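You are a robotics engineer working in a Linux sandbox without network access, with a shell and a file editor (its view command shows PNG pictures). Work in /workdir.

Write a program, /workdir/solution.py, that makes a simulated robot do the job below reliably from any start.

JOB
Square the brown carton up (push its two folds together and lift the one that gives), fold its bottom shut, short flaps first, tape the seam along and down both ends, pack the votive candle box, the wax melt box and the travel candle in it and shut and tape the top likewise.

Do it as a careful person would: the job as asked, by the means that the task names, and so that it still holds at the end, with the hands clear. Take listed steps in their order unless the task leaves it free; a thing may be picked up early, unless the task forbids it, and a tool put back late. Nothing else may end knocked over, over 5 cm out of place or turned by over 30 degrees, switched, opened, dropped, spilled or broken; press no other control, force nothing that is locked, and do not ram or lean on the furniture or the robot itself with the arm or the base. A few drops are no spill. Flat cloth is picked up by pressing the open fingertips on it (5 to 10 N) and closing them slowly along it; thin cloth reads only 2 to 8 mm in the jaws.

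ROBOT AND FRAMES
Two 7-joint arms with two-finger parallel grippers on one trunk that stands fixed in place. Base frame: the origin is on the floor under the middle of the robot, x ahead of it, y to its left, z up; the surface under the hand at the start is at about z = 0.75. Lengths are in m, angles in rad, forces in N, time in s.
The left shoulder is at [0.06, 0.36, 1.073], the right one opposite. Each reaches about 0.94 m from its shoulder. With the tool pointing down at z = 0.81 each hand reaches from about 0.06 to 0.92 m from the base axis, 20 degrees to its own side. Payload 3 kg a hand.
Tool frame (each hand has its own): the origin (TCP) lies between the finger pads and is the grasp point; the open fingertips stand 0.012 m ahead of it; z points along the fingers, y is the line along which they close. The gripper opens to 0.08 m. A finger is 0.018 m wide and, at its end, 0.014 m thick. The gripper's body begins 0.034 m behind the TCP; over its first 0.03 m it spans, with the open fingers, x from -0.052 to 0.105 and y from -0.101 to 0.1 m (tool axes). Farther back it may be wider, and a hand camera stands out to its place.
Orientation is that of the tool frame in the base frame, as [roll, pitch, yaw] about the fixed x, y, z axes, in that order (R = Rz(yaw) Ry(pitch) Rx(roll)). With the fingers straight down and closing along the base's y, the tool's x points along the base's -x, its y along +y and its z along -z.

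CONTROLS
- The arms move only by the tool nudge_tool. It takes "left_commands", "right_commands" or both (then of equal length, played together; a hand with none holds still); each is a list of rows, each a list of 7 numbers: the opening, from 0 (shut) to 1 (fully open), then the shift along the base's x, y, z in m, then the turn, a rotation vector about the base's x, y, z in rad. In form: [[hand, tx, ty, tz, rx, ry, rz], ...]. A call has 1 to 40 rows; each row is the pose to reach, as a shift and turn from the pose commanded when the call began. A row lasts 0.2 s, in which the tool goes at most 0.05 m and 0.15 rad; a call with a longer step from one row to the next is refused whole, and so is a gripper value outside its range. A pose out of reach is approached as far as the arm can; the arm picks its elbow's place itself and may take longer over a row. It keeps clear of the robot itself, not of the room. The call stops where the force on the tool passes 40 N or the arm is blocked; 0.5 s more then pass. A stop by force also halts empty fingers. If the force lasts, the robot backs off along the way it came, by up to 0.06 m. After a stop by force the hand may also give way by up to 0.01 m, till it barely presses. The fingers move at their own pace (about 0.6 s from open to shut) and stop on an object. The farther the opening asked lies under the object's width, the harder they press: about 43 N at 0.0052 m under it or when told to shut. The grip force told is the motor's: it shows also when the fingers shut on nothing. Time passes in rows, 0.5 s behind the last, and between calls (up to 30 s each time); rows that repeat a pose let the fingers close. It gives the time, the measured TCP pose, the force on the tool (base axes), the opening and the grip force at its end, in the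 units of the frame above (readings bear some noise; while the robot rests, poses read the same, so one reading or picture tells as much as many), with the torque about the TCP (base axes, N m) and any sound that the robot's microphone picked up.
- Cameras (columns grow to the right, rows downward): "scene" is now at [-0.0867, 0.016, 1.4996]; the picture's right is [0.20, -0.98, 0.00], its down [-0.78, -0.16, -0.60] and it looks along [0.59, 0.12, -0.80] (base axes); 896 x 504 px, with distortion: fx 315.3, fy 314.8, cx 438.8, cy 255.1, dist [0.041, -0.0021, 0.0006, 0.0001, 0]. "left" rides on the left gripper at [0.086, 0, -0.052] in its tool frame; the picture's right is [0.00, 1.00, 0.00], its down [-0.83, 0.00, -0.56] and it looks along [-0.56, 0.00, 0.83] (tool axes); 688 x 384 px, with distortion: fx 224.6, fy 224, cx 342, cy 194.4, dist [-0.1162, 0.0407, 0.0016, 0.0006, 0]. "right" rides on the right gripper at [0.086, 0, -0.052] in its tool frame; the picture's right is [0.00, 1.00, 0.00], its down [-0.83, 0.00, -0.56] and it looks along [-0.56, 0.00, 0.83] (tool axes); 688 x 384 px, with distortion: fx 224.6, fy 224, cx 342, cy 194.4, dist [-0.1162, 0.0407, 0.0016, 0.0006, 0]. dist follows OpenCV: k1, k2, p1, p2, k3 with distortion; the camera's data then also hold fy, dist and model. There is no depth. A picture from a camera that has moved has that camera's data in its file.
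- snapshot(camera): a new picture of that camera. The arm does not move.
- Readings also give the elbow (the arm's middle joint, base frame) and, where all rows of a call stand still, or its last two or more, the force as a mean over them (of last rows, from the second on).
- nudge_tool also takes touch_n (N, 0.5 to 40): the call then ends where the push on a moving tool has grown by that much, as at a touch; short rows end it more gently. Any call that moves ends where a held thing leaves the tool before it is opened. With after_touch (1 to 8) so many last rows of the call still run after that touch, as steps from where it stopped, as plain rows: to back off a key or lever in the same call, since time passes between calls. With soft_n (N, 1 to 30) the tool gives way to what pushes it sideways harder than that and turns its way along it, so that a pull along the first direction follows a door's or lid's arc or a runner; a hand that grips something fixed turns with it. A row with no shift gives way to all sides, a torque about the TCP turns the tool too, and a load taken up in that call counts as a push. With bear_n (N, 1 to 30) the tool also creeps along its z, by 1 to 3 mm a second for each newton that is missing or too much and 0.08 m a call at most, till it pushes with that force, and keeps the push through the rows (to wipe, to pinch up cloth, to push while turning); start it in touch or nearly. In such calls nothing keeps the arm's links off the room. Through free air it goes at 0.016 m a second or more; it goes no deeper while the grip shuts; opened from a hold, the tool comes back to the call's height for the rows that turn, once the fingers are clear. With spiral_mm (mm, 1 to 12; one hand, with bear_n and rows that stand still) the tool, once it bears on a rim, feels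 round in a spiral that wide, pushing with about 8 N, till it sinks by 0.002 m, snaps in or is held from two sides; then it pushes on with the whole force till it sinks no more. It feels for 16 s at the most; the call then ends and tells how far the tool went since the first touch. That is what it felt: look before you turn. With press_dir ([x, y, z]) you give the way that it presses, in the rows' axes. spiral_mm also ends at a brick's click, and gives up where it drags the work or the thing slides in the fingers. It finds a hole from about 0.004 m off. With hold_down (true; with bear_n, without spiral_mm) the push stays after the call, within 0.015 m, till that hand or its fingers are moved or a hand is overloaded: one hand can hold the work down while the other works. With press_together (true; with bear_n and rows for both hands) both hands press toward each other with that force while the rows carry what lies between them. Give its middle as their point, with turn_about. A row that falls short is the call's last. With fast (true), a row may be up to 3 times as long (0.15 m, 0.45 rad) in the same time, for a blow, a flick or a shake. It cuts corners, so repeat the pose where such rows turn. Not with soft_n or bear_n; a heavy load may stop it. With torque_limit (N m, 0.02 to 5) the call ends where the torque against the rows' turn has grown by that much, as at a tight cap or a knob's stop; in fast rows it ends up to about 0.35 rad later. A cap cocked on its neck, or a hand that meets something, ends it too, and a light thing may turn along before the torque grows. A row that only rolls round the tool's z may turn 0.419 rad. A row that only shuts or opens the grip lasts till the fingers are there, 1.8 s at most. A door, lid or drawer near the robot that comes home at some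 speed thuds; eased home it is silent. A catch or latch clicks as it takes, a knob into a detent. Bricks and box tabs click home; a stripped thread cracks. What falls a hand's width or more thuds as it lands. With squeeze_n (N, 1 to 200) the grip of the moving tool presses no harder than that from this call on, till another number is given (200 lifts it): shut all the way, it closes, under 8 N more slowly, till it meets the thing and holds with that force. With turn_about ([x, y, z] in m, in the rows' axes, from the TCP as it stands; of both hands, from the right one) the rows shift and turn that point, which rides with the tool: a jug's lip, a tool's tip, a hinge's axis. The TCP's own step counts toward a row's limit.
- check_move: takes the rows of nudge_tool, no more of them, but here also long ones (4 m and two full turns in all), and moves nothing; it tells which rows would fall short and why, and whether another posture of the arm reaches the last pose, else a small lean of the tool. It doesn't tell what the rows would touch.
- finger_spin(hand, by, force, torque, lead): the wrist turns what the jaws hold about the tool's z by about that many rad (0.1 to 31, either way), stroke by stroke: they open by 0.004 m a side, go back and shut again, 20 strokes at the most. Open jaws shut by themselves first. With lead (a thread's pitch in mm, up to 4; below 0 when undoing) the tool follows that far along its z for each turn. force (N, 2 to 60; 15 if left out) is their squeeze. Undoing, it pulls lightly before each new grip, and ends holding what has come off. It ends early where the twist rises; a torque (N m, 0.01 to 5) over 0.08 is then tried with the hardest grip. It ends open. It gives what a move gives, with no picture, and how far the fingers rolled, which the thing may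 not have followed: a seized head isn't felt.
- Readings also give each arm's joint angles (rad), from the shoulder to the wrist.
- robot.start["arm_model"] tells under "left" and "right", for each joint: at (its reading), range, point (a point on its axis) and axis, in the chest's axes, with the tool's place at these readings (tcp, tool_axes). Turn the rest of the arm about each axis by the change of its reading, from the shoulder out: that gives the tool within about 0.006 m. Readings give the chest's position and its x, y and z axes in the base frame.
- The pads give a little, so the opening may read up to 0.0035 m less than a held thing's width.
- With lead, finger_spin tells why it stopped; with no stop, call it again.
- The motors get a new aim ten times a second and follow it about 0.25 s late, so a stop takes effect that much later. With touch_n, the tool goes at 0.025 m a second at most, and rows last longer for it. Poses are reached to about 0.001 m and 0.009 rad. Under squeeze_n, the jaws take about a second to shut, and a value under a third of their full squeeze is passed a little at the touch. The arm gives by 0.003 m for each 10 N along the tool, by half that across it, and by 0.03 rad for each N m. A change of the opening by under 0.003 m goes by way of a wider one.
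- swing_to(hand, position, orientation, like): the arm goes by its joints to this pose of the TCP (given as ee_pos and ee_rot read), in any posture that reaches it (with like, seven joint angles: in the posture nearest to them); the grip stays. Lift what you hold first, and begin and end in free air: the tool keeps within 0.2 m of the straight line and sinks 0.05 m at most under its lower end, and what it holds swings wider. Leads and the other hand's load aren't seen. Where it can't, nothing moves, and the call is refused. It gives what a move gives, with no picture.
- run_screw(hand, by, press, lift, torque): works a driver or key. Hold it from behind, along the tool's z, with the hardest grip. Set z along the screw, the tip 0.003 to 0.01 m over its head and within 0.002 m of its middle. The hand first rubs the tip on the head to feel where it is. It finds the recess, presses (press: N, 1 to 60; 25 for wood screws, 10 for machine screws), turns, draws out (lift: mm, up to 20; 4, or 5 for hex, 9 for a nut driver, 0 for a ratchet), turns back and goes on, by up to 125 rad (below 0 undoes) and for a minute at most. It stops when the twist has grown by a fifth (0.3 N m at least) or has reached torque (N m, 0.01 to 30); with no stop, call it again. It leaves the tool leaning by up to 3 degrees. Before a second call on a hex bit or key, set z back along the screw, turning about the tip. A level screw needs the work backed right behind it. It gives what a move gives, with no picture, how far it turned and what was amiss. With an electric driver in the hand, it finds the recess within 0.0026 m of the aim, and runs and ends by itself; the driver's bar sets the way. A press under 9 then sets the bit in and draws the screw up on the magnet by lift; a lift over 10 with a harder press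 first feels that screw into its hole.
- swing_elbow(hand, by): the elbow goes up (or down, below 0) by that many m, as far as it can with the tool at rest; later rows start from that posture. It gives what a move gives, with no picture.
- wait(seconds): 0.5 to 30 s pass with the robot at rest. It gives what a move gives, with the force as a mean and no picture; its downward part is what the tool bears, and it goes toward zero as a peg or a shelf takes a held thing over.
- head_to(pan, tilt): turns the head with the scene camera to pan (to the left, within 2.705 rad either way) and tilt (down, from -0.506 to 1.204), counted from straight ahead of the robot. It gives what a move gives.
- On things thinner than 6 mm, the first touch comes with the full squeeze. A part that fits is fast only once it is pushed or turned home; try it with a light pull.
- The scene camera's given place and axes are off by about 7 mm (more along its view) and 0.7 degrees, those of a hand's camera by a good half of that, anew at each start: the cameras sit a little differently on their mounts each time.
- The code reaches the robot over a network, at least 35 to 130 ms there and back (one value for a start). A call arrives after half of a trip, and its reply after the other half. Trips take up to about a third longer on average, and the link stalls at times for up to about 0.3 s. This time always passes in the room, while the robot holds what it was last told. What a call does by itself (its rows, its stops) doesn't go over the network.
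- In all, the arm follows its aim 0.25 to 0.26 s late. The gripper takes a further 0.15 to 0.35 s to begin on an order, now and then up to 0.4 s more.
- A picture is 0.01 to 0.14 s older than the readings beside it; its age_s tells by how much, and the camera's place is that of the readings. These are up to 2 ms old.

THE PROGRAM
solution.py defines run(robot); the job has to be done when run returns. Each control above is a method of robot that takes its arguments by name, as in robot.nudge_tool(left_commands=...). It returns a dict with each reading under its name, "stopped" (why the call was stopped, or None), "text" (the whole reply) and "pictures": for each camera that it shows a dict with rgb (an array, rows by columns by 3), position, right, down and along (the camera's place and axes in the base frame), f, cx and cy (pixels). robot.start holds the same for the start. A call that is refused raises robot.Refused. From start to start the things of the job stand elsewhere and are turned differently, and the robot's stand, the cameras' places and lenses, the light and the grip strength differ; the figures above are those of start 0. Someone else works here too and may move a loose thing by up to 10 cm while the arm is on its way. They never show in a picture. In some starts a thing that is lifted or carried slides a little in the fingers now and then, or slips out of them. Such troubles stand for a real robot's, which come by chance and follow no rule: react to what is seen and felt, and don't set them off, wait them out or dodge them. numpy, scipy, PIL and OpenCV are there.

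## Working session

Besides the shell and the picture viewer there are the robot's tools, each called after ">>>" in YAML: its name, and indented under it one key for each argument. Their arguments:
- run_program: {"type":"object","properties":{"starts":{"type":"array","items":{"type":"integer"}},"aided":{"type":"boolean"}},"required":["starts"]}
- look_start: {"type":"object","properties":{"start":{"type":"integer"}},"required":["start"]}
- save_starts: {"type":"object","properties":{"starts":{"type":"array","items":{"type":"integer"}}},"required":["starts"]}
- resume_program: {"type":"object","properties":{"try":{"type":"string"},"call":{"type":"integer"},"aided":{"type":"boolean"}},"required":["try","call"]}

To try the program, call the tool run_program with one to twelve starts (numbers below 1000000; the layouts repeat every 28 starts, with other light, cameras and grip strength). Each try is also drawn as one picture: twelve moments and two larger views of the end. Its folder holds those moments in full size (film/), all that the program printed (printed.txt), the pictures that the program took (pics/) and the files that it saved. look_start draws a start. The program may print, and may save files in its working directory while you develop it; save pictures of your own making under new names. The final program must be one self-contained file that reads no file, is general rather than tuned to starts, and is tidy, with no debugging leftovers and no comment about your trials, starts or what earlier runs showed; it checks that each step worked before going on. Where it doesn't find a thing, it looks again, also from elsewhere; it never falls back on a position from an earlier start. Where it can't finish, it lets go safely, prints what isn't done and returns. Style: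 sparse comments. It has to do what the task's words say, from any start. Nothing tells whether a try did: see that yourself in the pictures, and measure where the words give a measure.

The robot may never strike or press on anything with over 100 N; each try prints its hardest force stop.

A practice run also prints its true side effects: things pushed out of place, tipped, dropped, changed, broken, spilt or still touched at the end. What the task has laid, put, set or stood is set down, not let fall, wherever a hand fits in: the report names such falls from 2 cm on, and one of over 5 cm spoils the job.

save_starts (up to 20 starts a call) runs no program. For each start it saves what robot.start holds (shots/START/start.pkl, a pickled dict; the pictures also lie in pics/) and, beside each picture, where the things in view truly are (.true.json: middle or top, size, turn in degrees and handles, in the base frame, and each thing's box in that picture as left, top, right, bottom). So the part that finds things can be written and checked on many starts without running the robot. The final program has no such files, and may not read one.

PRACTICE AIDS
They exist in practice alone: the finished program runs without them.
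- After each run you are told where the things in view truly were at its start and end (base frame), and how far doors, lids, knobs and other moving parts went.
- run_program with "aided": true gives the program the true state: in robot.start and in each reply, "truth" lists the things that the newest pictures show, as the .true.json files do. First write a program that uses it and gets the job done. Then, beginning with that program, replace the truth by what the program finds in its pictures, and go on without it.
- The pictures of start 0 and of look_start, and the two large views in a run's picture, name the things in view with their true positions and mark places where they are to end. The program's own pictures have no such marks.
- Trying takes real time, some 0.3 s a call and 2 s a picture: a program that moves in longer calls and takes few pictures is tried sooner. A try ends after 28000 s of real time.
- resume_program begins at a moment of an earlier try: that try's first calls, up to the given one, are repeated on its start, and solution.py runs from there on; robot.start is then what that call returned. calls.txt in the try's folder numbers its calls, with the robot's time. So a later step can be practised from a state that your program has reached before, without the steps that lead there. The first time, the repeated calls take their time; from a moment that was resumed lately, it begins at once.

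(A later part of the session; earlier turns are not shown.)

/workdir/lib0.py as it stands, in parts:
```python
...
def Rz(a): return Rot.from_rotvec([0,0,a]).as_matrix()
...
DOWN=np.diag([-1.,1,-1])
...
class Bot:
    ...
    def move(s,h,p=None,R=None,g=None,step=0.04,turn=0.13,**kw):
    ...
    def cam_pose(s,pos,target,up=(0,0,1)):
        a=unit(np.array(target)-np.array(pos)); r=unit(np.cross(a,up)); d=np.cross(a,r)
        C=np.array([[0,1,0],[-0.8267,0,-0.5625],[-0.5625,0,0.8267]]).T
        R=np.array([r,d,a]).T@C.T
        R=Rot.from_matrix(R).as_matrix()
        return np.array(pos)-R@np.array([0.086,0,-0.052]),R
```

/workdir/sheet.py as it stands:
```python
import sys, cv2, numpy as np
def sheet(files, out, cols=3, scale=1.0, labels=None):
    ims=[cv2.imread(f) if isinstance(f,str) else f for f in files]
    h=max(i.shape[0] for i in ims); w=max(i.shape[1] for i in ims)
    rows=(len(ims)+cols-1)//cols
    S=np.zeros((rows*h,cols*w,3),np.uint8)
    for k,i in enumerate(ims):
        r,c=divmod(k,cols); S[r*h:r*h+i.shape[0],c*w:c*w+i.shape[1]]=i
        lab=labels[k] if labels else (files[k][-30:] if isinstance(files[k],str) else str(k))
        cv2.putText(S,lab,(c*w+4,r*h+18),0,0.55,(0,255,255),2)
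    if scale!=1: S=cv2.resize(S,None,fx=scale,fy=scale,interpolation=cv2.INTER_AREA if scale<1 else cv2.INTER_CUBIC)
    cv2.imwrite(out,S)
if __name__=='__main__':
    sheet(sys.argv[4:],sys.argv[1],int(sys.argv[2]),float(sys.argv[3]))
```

View /workdir/v/a.png

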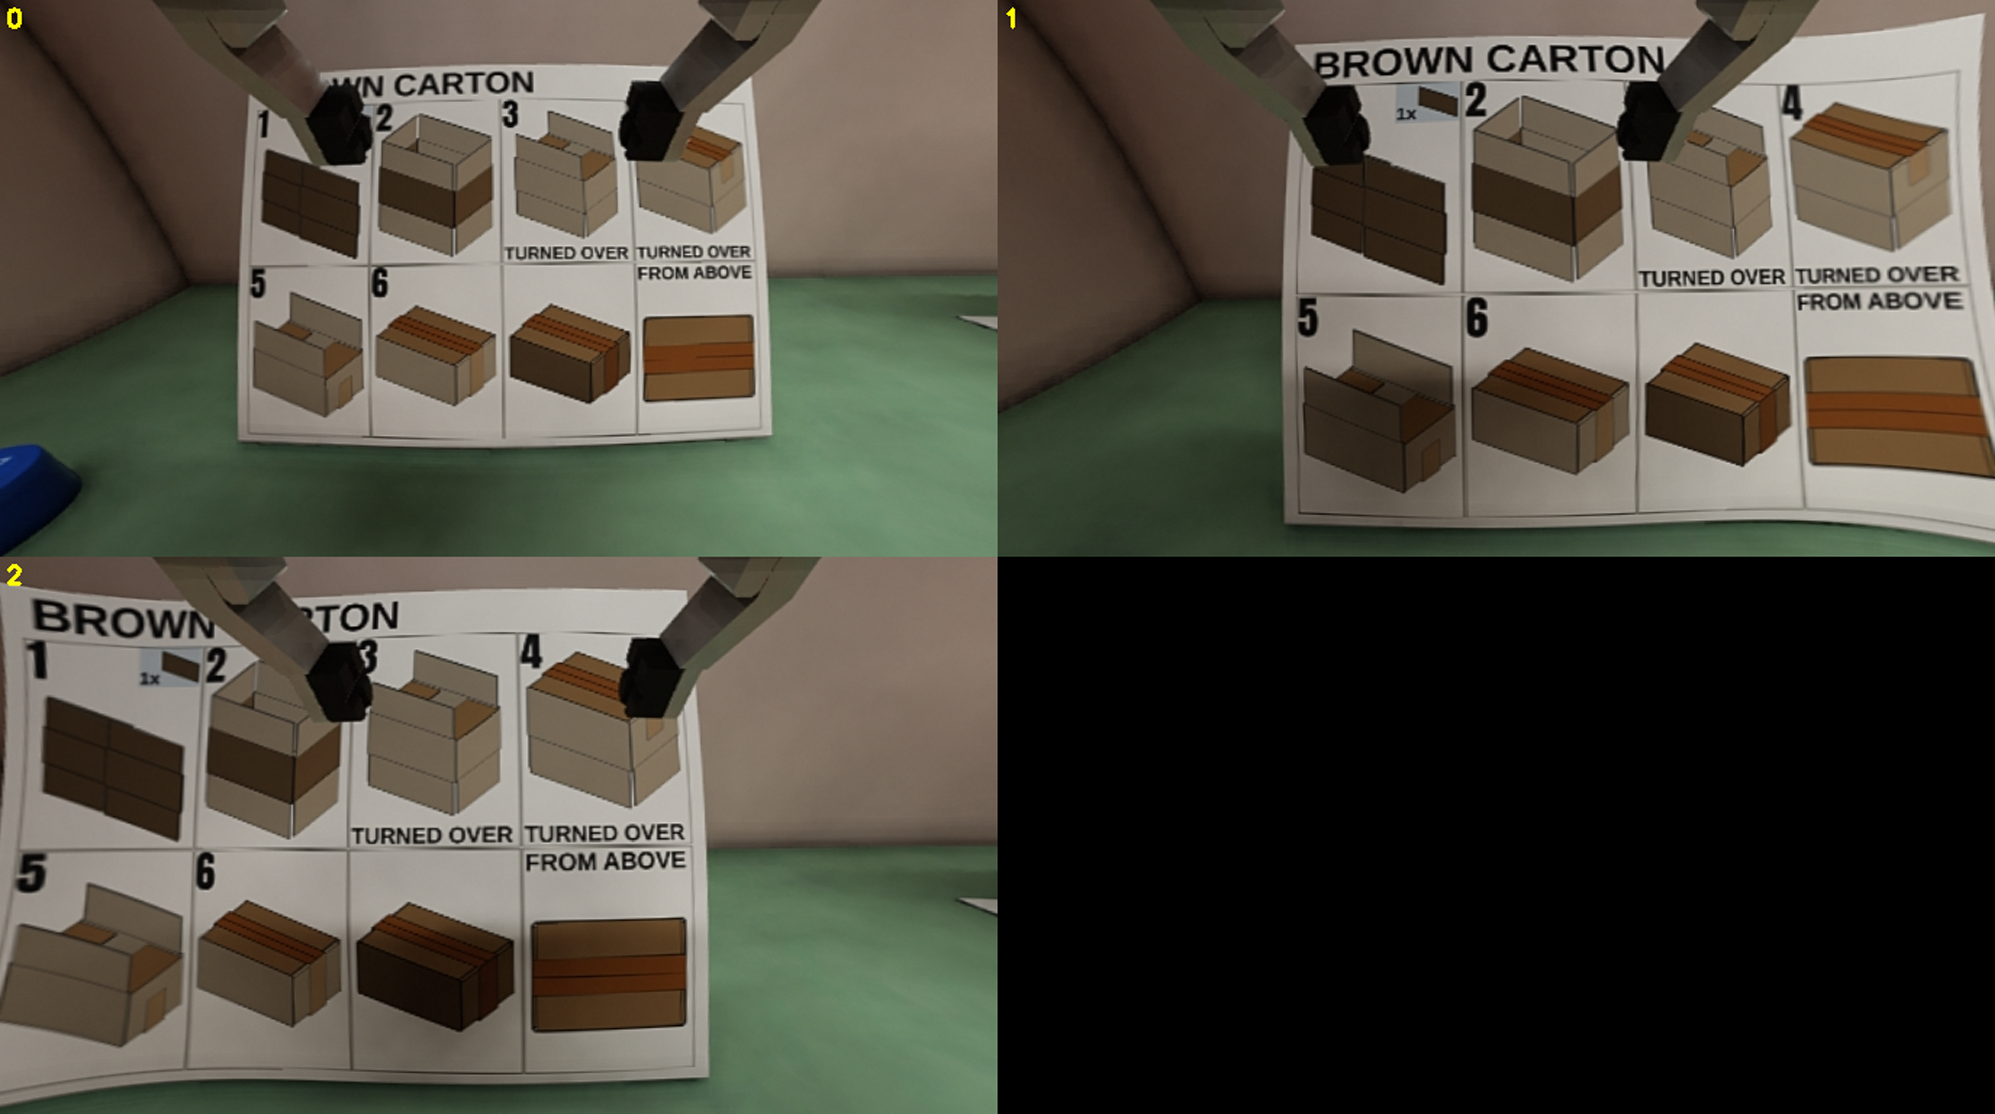

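View /workdir/v/b.png

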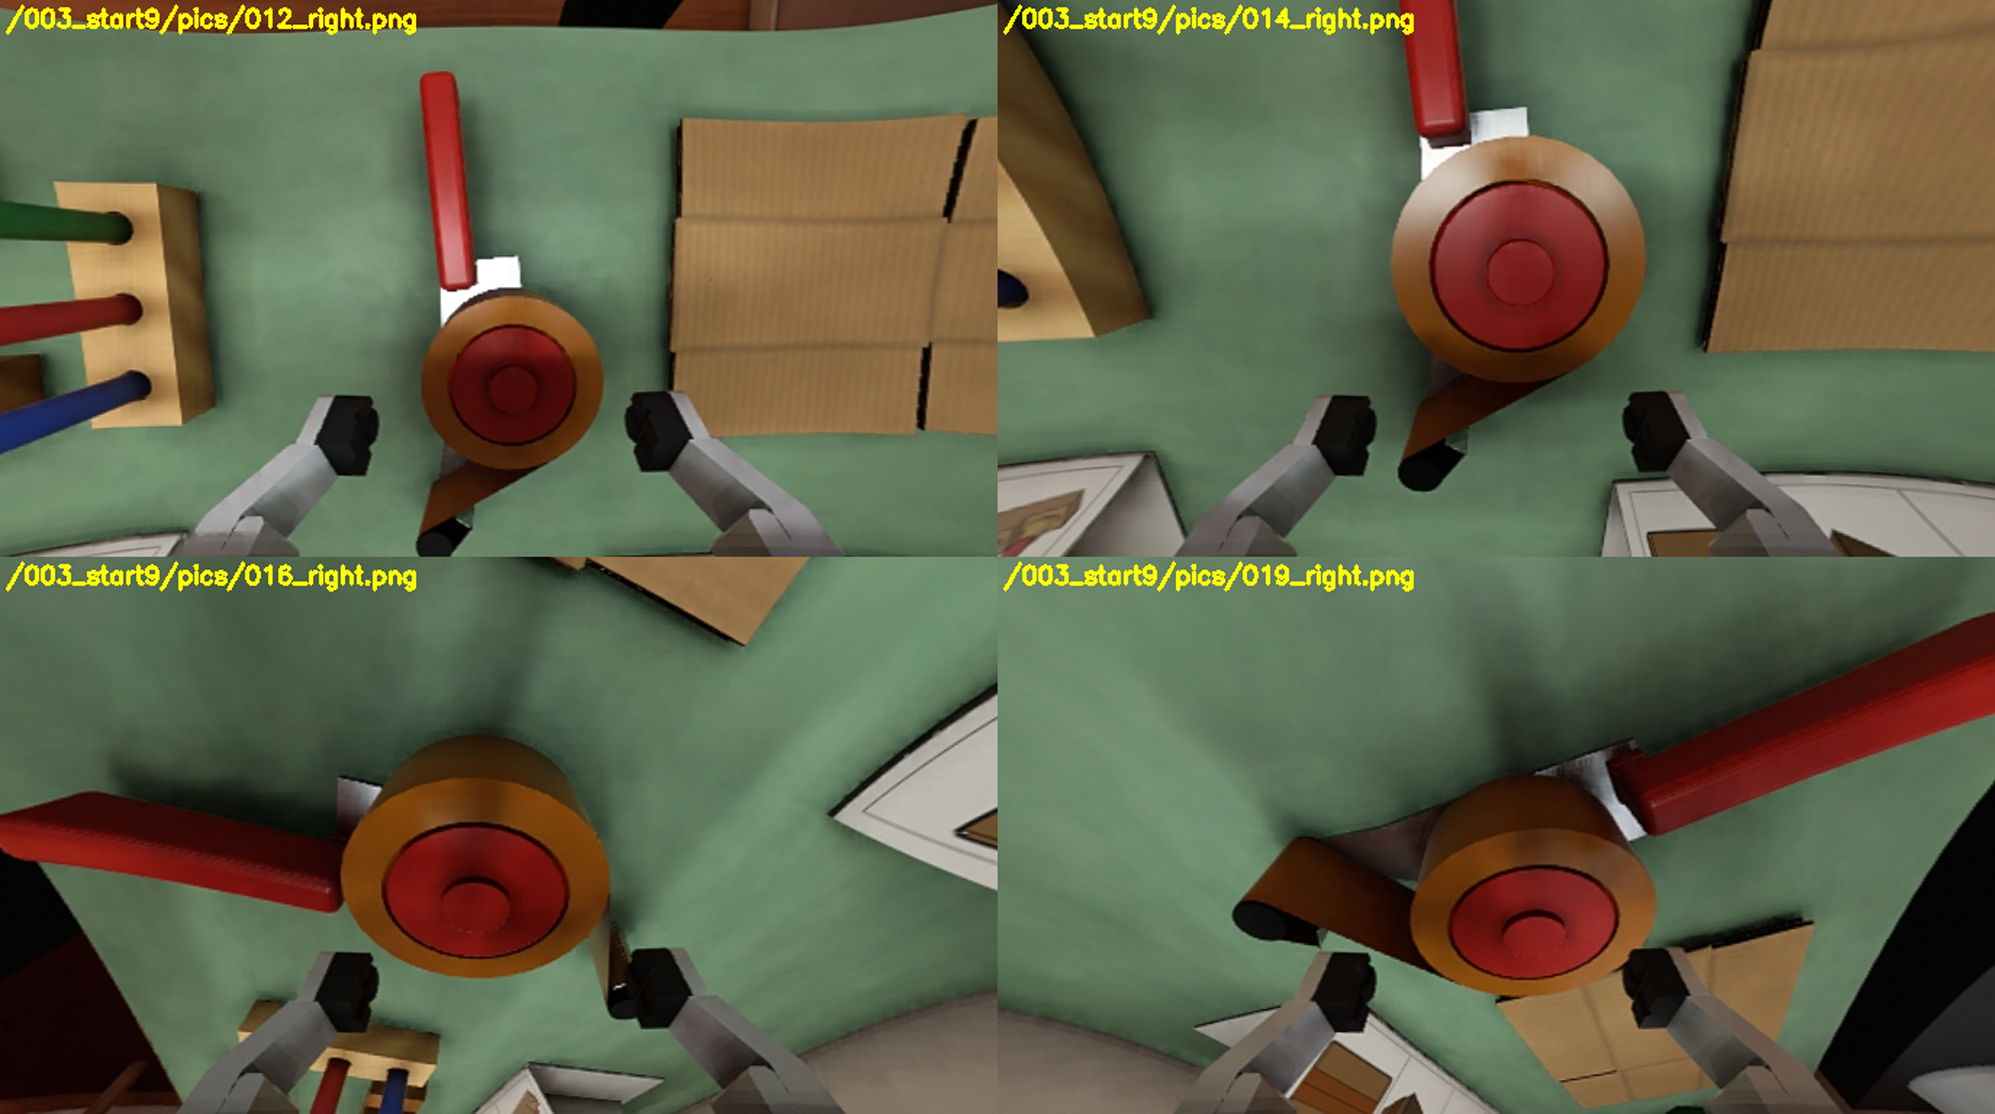

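```bash
cd /workdir; cat > vis.py <<'E'
import json, cv2, numpy as np
def load(path):
    c=json.load(open(path[:-4]+'.json')); c={k:(np.array(v) if isinstance(v,list) else v) for k,v in c.items()}
    c['rgb']=cv2.imread(path)[:,:,::-1].copy(); return c
def project(c,P):
    P=np.asarray(P,float); d=P-c['position']
    z=d@c['along']; x=d@c['right']/z; y=d@c['down']/z
    k1,k2,p1,p2,k3=c['dist']; r=x*x+y*y; s=1+k1*r+k2*r*r+k3*r**3
    u=x*s+2*p1*x*y+p2*(r+2*x*x); v=y*s+p1*(r+2*y*y)+2*p2*x*y
    out=np.stack([c['f']*u+c['cx'],c['fy']*v+c['cy']],-1)
    out[(z<0.01)|(r>6)]=-1e4
    return out
def rays(c,uv):
    K=np.array([[c['f'],0,c['cx']],[0,c['fy'],c['cy']],[0,0,1.]])
    n=cv2.undistortPointsIter(np.asarray(uv,np.float64).reshape(-1,1,2),K,np.array(c['dist'],float),None,None,(3,50,1e-7)).reshape(-1,2)
    d=n[:,:1]*c['right']+n[:,1:]*c['down']+c['along']
    return d/np.linalg.norm(d,axis=1,keepdims=True)
def onz(c,uv,z):
    d=rays(c,uv); return c['position']+d*((z-c['position'][2])/d[:,2:])
def plane(c,o,a,b,ra,rb,res):
    A=np.arange(ra[0],ra[1],res); B=np.arange(rb[0],rb[1],res)
    P=np.asarray(o)+A[None,:,None]*np.asarray(a)+B[:,None,None]*np.asarray(b)
    m=project(c,P).astype(np.float32)
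    return cv2.remap(c['rgb'],m[...,0],m[...,1],cv2.INTER_CUBIC)
def top(c,z,xr,yr,res,grid=None):
    im=plane(c,[xr[1],yr[1],z],[0,-1,0],[-1,0,0],(0,yr[1]-yr[0]),(0,xr[1]-xr[0]),res)[:,:,::-1].copy()
    if grid:
        ov=im.copy()
        for x in np.arange(np.ceil(xr[0]/grid)*grid,xr[1],grid):
            r=int(round((xr[1]-x)/res)); cv2.line(ov,(0,r),(im.shape[1],r),(255,255,255),1); cv2.putText(im,f'{x:.2f}',(0,r),0,0.35,(0,255,255),1); cv2.putText(ov,f'{x:.2f}',(0,r),0,0.35,(0,255,255),1)
        for y in np.arange(np.ceil(yr[0]/grid)*grid,yr[1],grid):
            r=int(round((yr[1]-y)/res)); cv2.line(ov,(r,0),(r,im.shape[0]),(255,255,255),1); cv2.putText(im,f'{y:.2f}',(r,im.shape[0]-3),0,0.35,(0,255,255),1); cv2.putText(ov,f'{y:.2f}',(r,im.shape[0]-3),0,0.35,(0,255,255),1)
        im=cv2.addWeighted(im,0.75,ov,0.25,0)
    return im
def tri(obs):
    A=np.zeros((3,3));b=np.zeros(3)
    for c,uv in obs:
        d=rays(c,[uv])[0]; M=np.eye(3)-np.outer(d,d); A+=M; b+=M@c['position']
    return np.linalg.solve(A,b)
E
python3 - <<'E'
from vis import *; from sheet import sheet
ims=[top(load(f'shots/{s}/pics/000_scene.png'),0.75,(0.05,1.15),(-0.8,0.8),0.0035,0.1) for s in range(28)]
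sheet(ims[:16],'v/a.png',4); sheet(ims[16:],'v/b.png',4,labels=[str(i) for i in range(16,28)])
E
cat lib0.py > solution.py; cat >> solution.py <<'E'
def run(robot):
    b=Bot(robot)
    b.move('right',[0.45,-0.1,1.0],DOWN)
    hd=np.array([0.585,-0.225,0.785])
    for pos,up in [([0.585,-0.225,0.92],(-1,0,0)),([0.61,-0.20,0.91],(-1,0,0)),([0.61,-0.11,0.87],(0,0,-1)),([0.58,-0.33,0.87],(0,0,-1))]:
        p,R=b.cam_pose(pos,hd,up=up)
        print(p)
        b.move('right',b.p['right']*[1,1,0]+[0,0,0.95])
        r=b.move('right',p*[1,1,0]+[0,0,0.95],R)
        r=b.move('right',p,R)
        r=robot.snapshot(camera='right')
    b.move('right',b.p['right']*[1,1,0]+[0,0,0.98])
    b.move('right',[0.45,0.0,0.98],DOWN)
    p,R=b.cam_pose([0.45,0.27,1.0],[0.45,0.0,1.0],up=(0,0,1))
    print(p,R)
    b.move('left',[0.45,0.3,1.0],Rz(-np.pi/2)@DOWN)
    p,R=b.cam_pose([0.45,0.30,1.02],[0.45,0.0,1.02],up=(0,0,-1))
    print(p,R)
    b.move('left',p,R)
    robot.snapshot(camera='left')
    b.move('right',R=Rz(np.pi/2)@DOWN,g=0)
    robot.snapshot(camera='left')
    b.move('right',R=Rz(np.pi/4)@DOWN,g=0.5)
    robot.snapshot(camera='left')
    b.move('right',R=Rz(np.pi)@DOWN,g=1)
    robot.snapshot(camera='left')
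    robot.snapshot(camera='scene')
E
```

```text
(no output)
```

>>> run_program:
  starts: [9]

```text
start 9: the program ran to its end; ended at 45 s after 29 calls; force stops 0; side effects: none; picture: runs/004_start9/film.png
truly, at the start (base frame, m): brown carton middle [0.44, 0.16, 0.752], turned -90.0 degrees; votive candle box middle [0.43, 0.395, 0.77], turned 58.0 degrees; brown carton inside top [0.398, 0.16, 0.823], turned -90.0 degrees; wax melt box middle [0.338, 0.453, 0.764], turned 93.0 degrees; travel candle middle [0.626, 0.402, 0.77], turned 110.0 degrees; brown carton back wall middle [0.44, 0.02, 0.761], turned to 178.0 degrees (shut 90.0, open 0.0); brown carton back top flap middle [0.524, 0.02, 0.761], turned to 0.0 degrees (shut 90.0, open 0.0); brown carton front top flap middle [0.524, 0.16, 0.752], turned to 0.0 degrees (shut 90.0, open 0.0); brown carton left wall middle [0.44, 0.19, 0.758], turned to 2.0 degrees (shut 90.0, open 0.0); brown carton left top flap middle [0.52, 0.19, 0.758], turned to 0.0 degrees (shut 90.0, open 0.0); brown carton back bottom flap middle [0.356, 0.02, 0.761], turned to 0.0 degrees (shut 90.0, open 0.0); brown carton front bottom flap middle [0.356, 0.16, 0.752], turned to 0.0 degrees (shut 90.0, open 0.0); brown carton left bottom flap middle [0.36, 0.19, 0.758], turned to 0.0 degrees (shut 90.0, open 0.0); carton leaflet middle [0.769, 0.09, 0.883], turned -90.0 degrees; red tape gun middle [0.459, -0.213, 0.779], turned 5.0 degrees
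truly, at the end (base frame, m): votive candle box middle [0.43, 0.395, 0.77], turned 58.0 degrees; brown carton inside top [0.398, 0.16, 0.823], turned -90.0 degrees; wax melt box middle [0.338, 0.453, 0.764], turned 93.0 degrees; travel candle middle [0.626, 0.402, 0.77], turned 110.0 degrees; brown carton back wall middle [0.44, 0.02, 0.761], turned to 178.0 degrees (shut 90.0, open 0.0); brown carton back top flap middle [0.524, 0.02, 0.761], turned to 0.0 degrees (shut 90.0, open 0.0); brown carton back bottom flap middle [0.356, 0.02, 0.761], turned to 0.0 degrees (shut 90.0, open 0.0); brown carton front top flap middle [0.524, 0.16, 0.752], turned to 0.0 degrees (shut 90.0, open 0.0); brown carton left wall middle [0.44, 0.19, 0.758], turned to 2.0 degrees (shut 90.0, open 0.0); red tape gun middle [0.459, -0.213, 0.779], turned 5.0 degrees; brown carton front bottom flap middle [0.356, 0.16, 0.752], turned to 0.0 degrees (shut 90.0, open 0.0); brown carton left top flap middle [0.52, 0.19, 0.758], turned to 0.0 degrees (shut 90.0, open 0.0); brown carton left bottom flap middle [0.36, 0.19, 0.758], turned to 0.0 degrees (shut 90.0, open 0.0); carton leaflet middle [0.769, 0.09, 0.883], turned -90.0 degrees
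truly, parts that move: brown carton back wall turns from 90 (shut) to 0 (open) degrees: 178 at the start, 178 to 178 on the way, 178 at the end; brown carton back top flap turns from 90 (shut) to 0 (open) degrees: 0 at the start, 0 to 0 on the way, 0 at the end; brown carton front top flap turns from 90 (shut) to 0 (open) degrees: 0 at the start, 0 to 0 on the way, 0 at the end; brown carton left wall turns from 90 (shut) to 0 (open) degrees: 2 at the start, 2 to 2 on the way, 2 at the end; brown carton left top flap turns from 90 (shut) to 0 (open) degrees: 0 at the start, 0 to 0 on the way, 0 at the end; brown carton back bottom flap turns from 90 (shut) to 0 (open) degrees: 0 at the start, 0 to 0 on the way, 0 at the end; brown carton front bottom flap turns from 90 (shut) to 0 (open) degrees: 0 at the start, 0 to 0 on the way, 0 at the end; brown carton left bottom flap turns from 90 (shut) to 0 (open) degrees: 0 at the start, 0 to 0 on the way, 0 at the end
[ 0.62684957 -0.225       0.82862925]
[ 0.63348295 -0.21916382  0.81418091]
[ 0.58905988 -0.20632457  0.85042736]
[ 0.58463108 -0.23274727  0.84509096]
STOP right None 0.018199232586352775
STOP right None 0.10682553047288965
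[0.45       0.17862925 0.95815043] [[ 0.00000000e+00 -1.00000000e+00  5.55111512e-17]
 [ 5.62545247e-01  0.00000000e+00 -8.26766500e-01]
 [ 8.26766500e-01  5.55111512e-17  5.62545247e-01]]
[0.45       0.20862925 1.06184957] [[ 2.08166817e-16  1.00000000e+00  1.11022302e-16]
 [ 5.62545247e-01 -1.38777878e-17 -8.26766500e-01]
 [-8.26766500e-01  2.77555756e-16 -5.62545247e-01]]
```

View /workdir/v/a.png

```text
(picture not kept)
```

```bash
cd /workdir; ls runs; cat runs/004*/printed.txt; ls runs/004*/pics
```

```text
003_start9
004_start9
[ 0.62684957 -0.225       0.82862925]
[ 0.63348295 -0.21916382  0.81418091]
[ 0.58905988 -0.20632457  0.85042736]
[ 0.58463108 -0.23274727  0.84509096]
STOP right None 0.018199232586352775
STOP right None 0.10682553047288965
[0.45       0.17862925 0.95815043] [[ 0.00000000e+00 -1.00000000e+00  5.55111512e-17]
 [ 5.62545247e-01  0.00000000e+00 -8.26766500e-01]
 [ 8.26766500e-01  5.55111512e-17  5.62545247e-01]]
[0.45       0.20862925 1.06184957] [[ 2.08166817e-16  1.00000000e+00  1.11022302e-16]
 [ 5.62545247e-01 -1.38777878e-17 -8.26766500e-01]
 [-8.26766500e-01  2.77555756e-16 -5.62545247e-01]]
000_left.json
000_left.png
000_right.json
000_right.png
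000_scene.json
000_scene.png
006_right.json
006_right.png
011_right.json
011_right.png
016_right.json
016_right.png
021_right.json
021_right.png
028_left.json
028_left.png
030_left.json
030_left.png
033_left.json
033_left.png
035_left.json
035_left.png
036_scene.json
036_scene.png
```

```bash
cd /workdir; d=runs/004_start9/pics; python3 sheet.py v/a.png 2 1.45 $d/{006,011,016,021}_right.png;  python3 sheet.py v/c.png 2 1.45 $d/{028,030,033,035}_left.png
```

```text
(no output)
```

View /workdir/v/a.png

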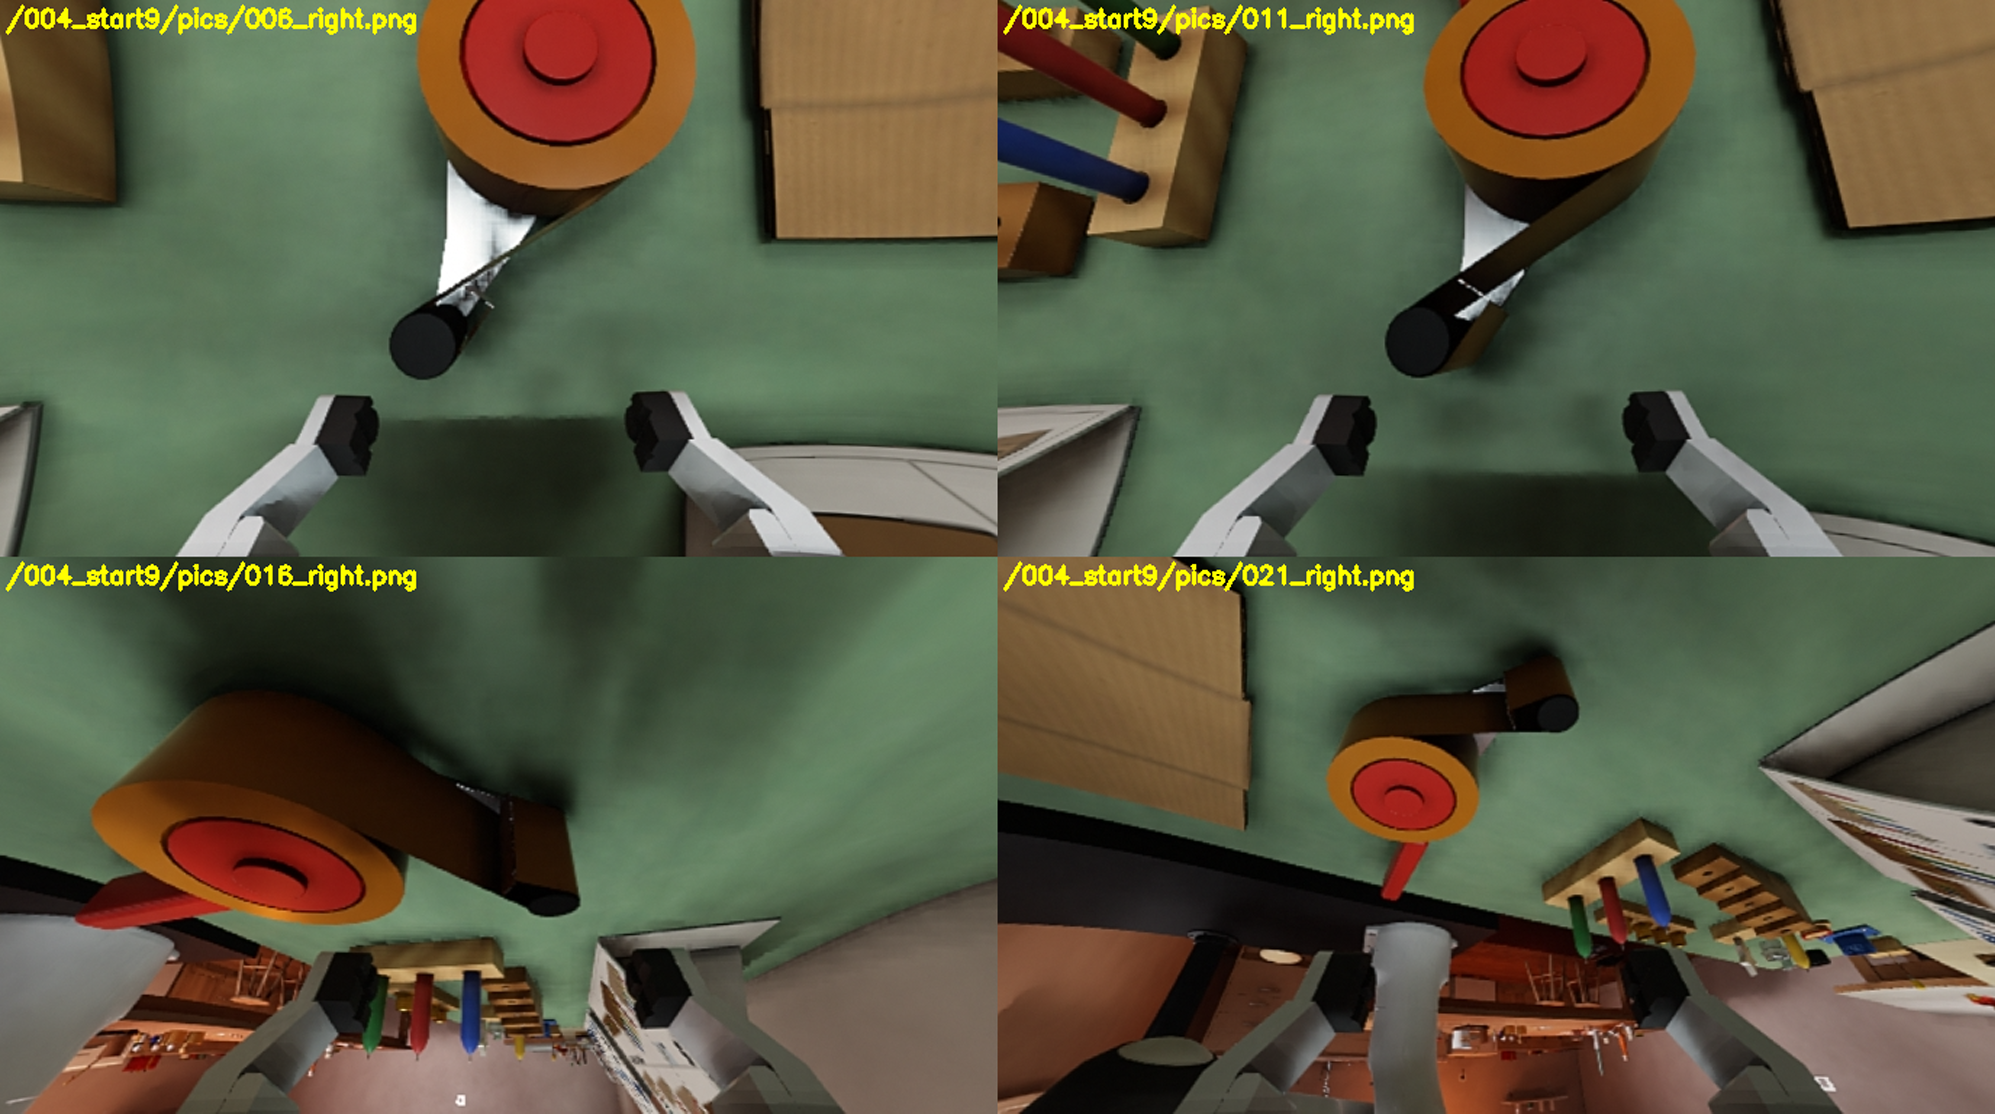

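View /workdir/v/c.png

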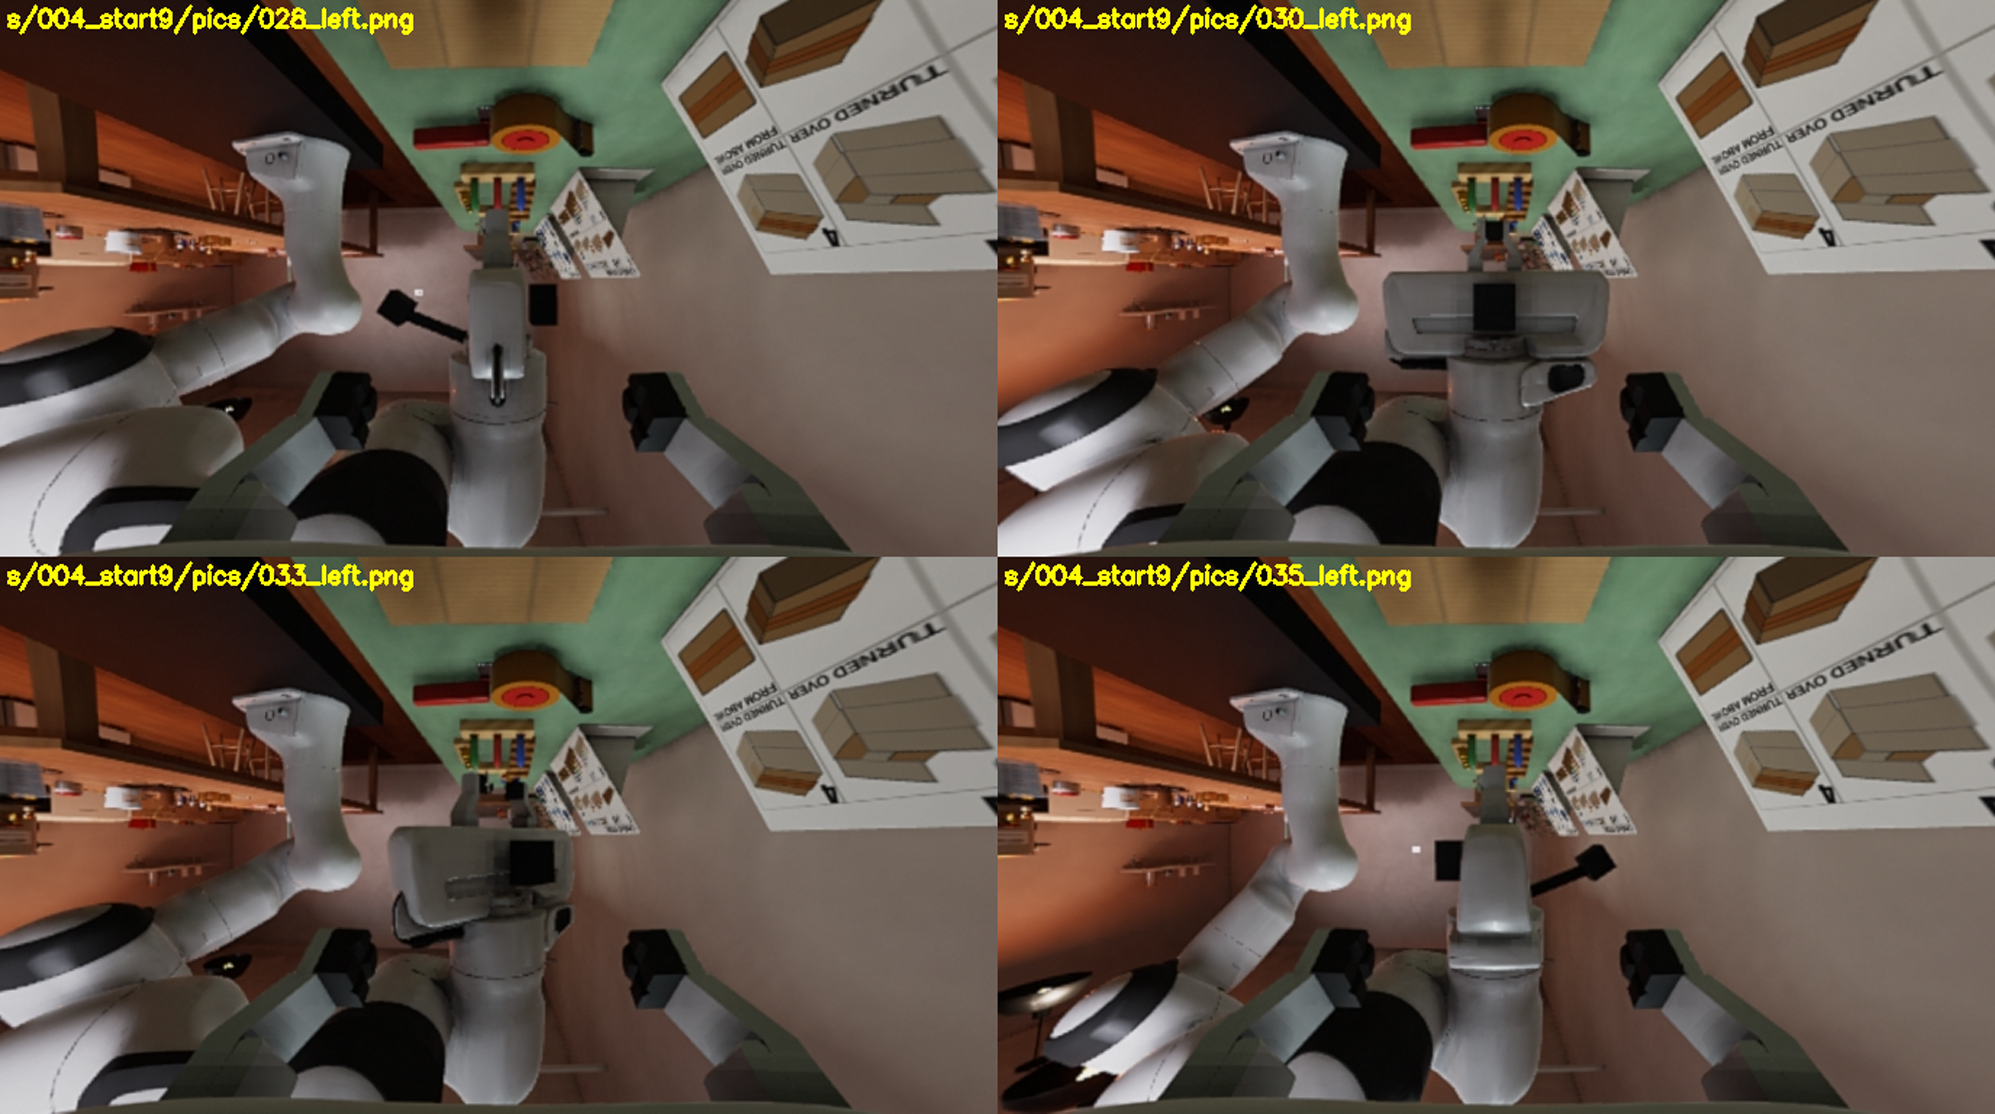

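```bash
cd /workdir; python3 - <<'E'
from vis import *; from sheet import sheet
d='runs/004_start9/pics/'
c=load(d+'028_left.png'); c2=load(d+'030_left.png')
def grid(im,res,x0,y0,step=0.01):
    im=im[:,:,::-1].copy(); im=cv2.convertScaleAbs(im,alpha=1.6); ov=im.copy()
    for k in range(-40,41):
        p=int(round((k*step-x0)/res)); q=int(round((k*step-y0)/res))
        col=(0,255,255) if k%5==0 else (255,255,255)
        cv2.line(ov,(p,0),(p,2000),col,1); cv2.line(ov,(0,q),(2000,q),col,1)
    return cv2.addWeighted(im,0.8,ov,0.2,0)
a=grid(plane(c,[0.45,0,0.98],[-1,0,0],[0,0,-1],(-0.12,0.12),(-0.22,0.03),0.0004),0.0004,-0.12,-0.22)
b=grid(plane(c2,[0.45,0,0.98],[-1,0,0],[0,0,-1],(-0.12,0.12),(-0.22,0.03),0.0004),0.0004,-0.12,-0.22)
g=top(load(d+'011_right.png'),0.804,(0.48,0.63),(-0.28,-0.13),0.00025,0.01)
g2=top(load(d+'006_right.png'),0.804,(0.48,0.63),(-0.28,-0.13),0.00025,0.01)
c3=load('runs/003_start9/pics/012_right.png')
g3=top(c3,0.797,(0.28,0.63),(-0.38,-0.03),0.0006,0.01)
g4=top(c3,0.752,(0.28,0.63),(-0.38,-0.03),0.0006,0.01)
sheet([a,b,cv2.convertScaleAbs(g,alpha=1.8),cv2.convertScaleAbs(g2,alpha=1.8),g3,g4],'v/a.png',3)
c6=load(d+'006_right.png');c11=load(d+'011_right.png');c16=load(d+'016_right.png');c21=load(d+'021_right.png')
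s=1.45
print('roller top',tri([(c6,(423/s,346/s)),(c11,((1418-997.6)/s,342/s)),(c16,(552/s,(903-556.8)/s)),(c21,((1557-997.6)/s,(713-556.8)/s))]))
print('knob top',tri([(c6,(561/s,45/s)),(c11,((1551-997.6)/s,52/s)),(c16,(269/s,(884-556.8)/s)),(c21,((1402-997.6)/s,(801-556.8)/s))]))
E
```

```text
roller top [ 0.60690254 -0.24871472  0.80963873]
knob top [ 0.4996176  -0.20007643  0.81254063]
```

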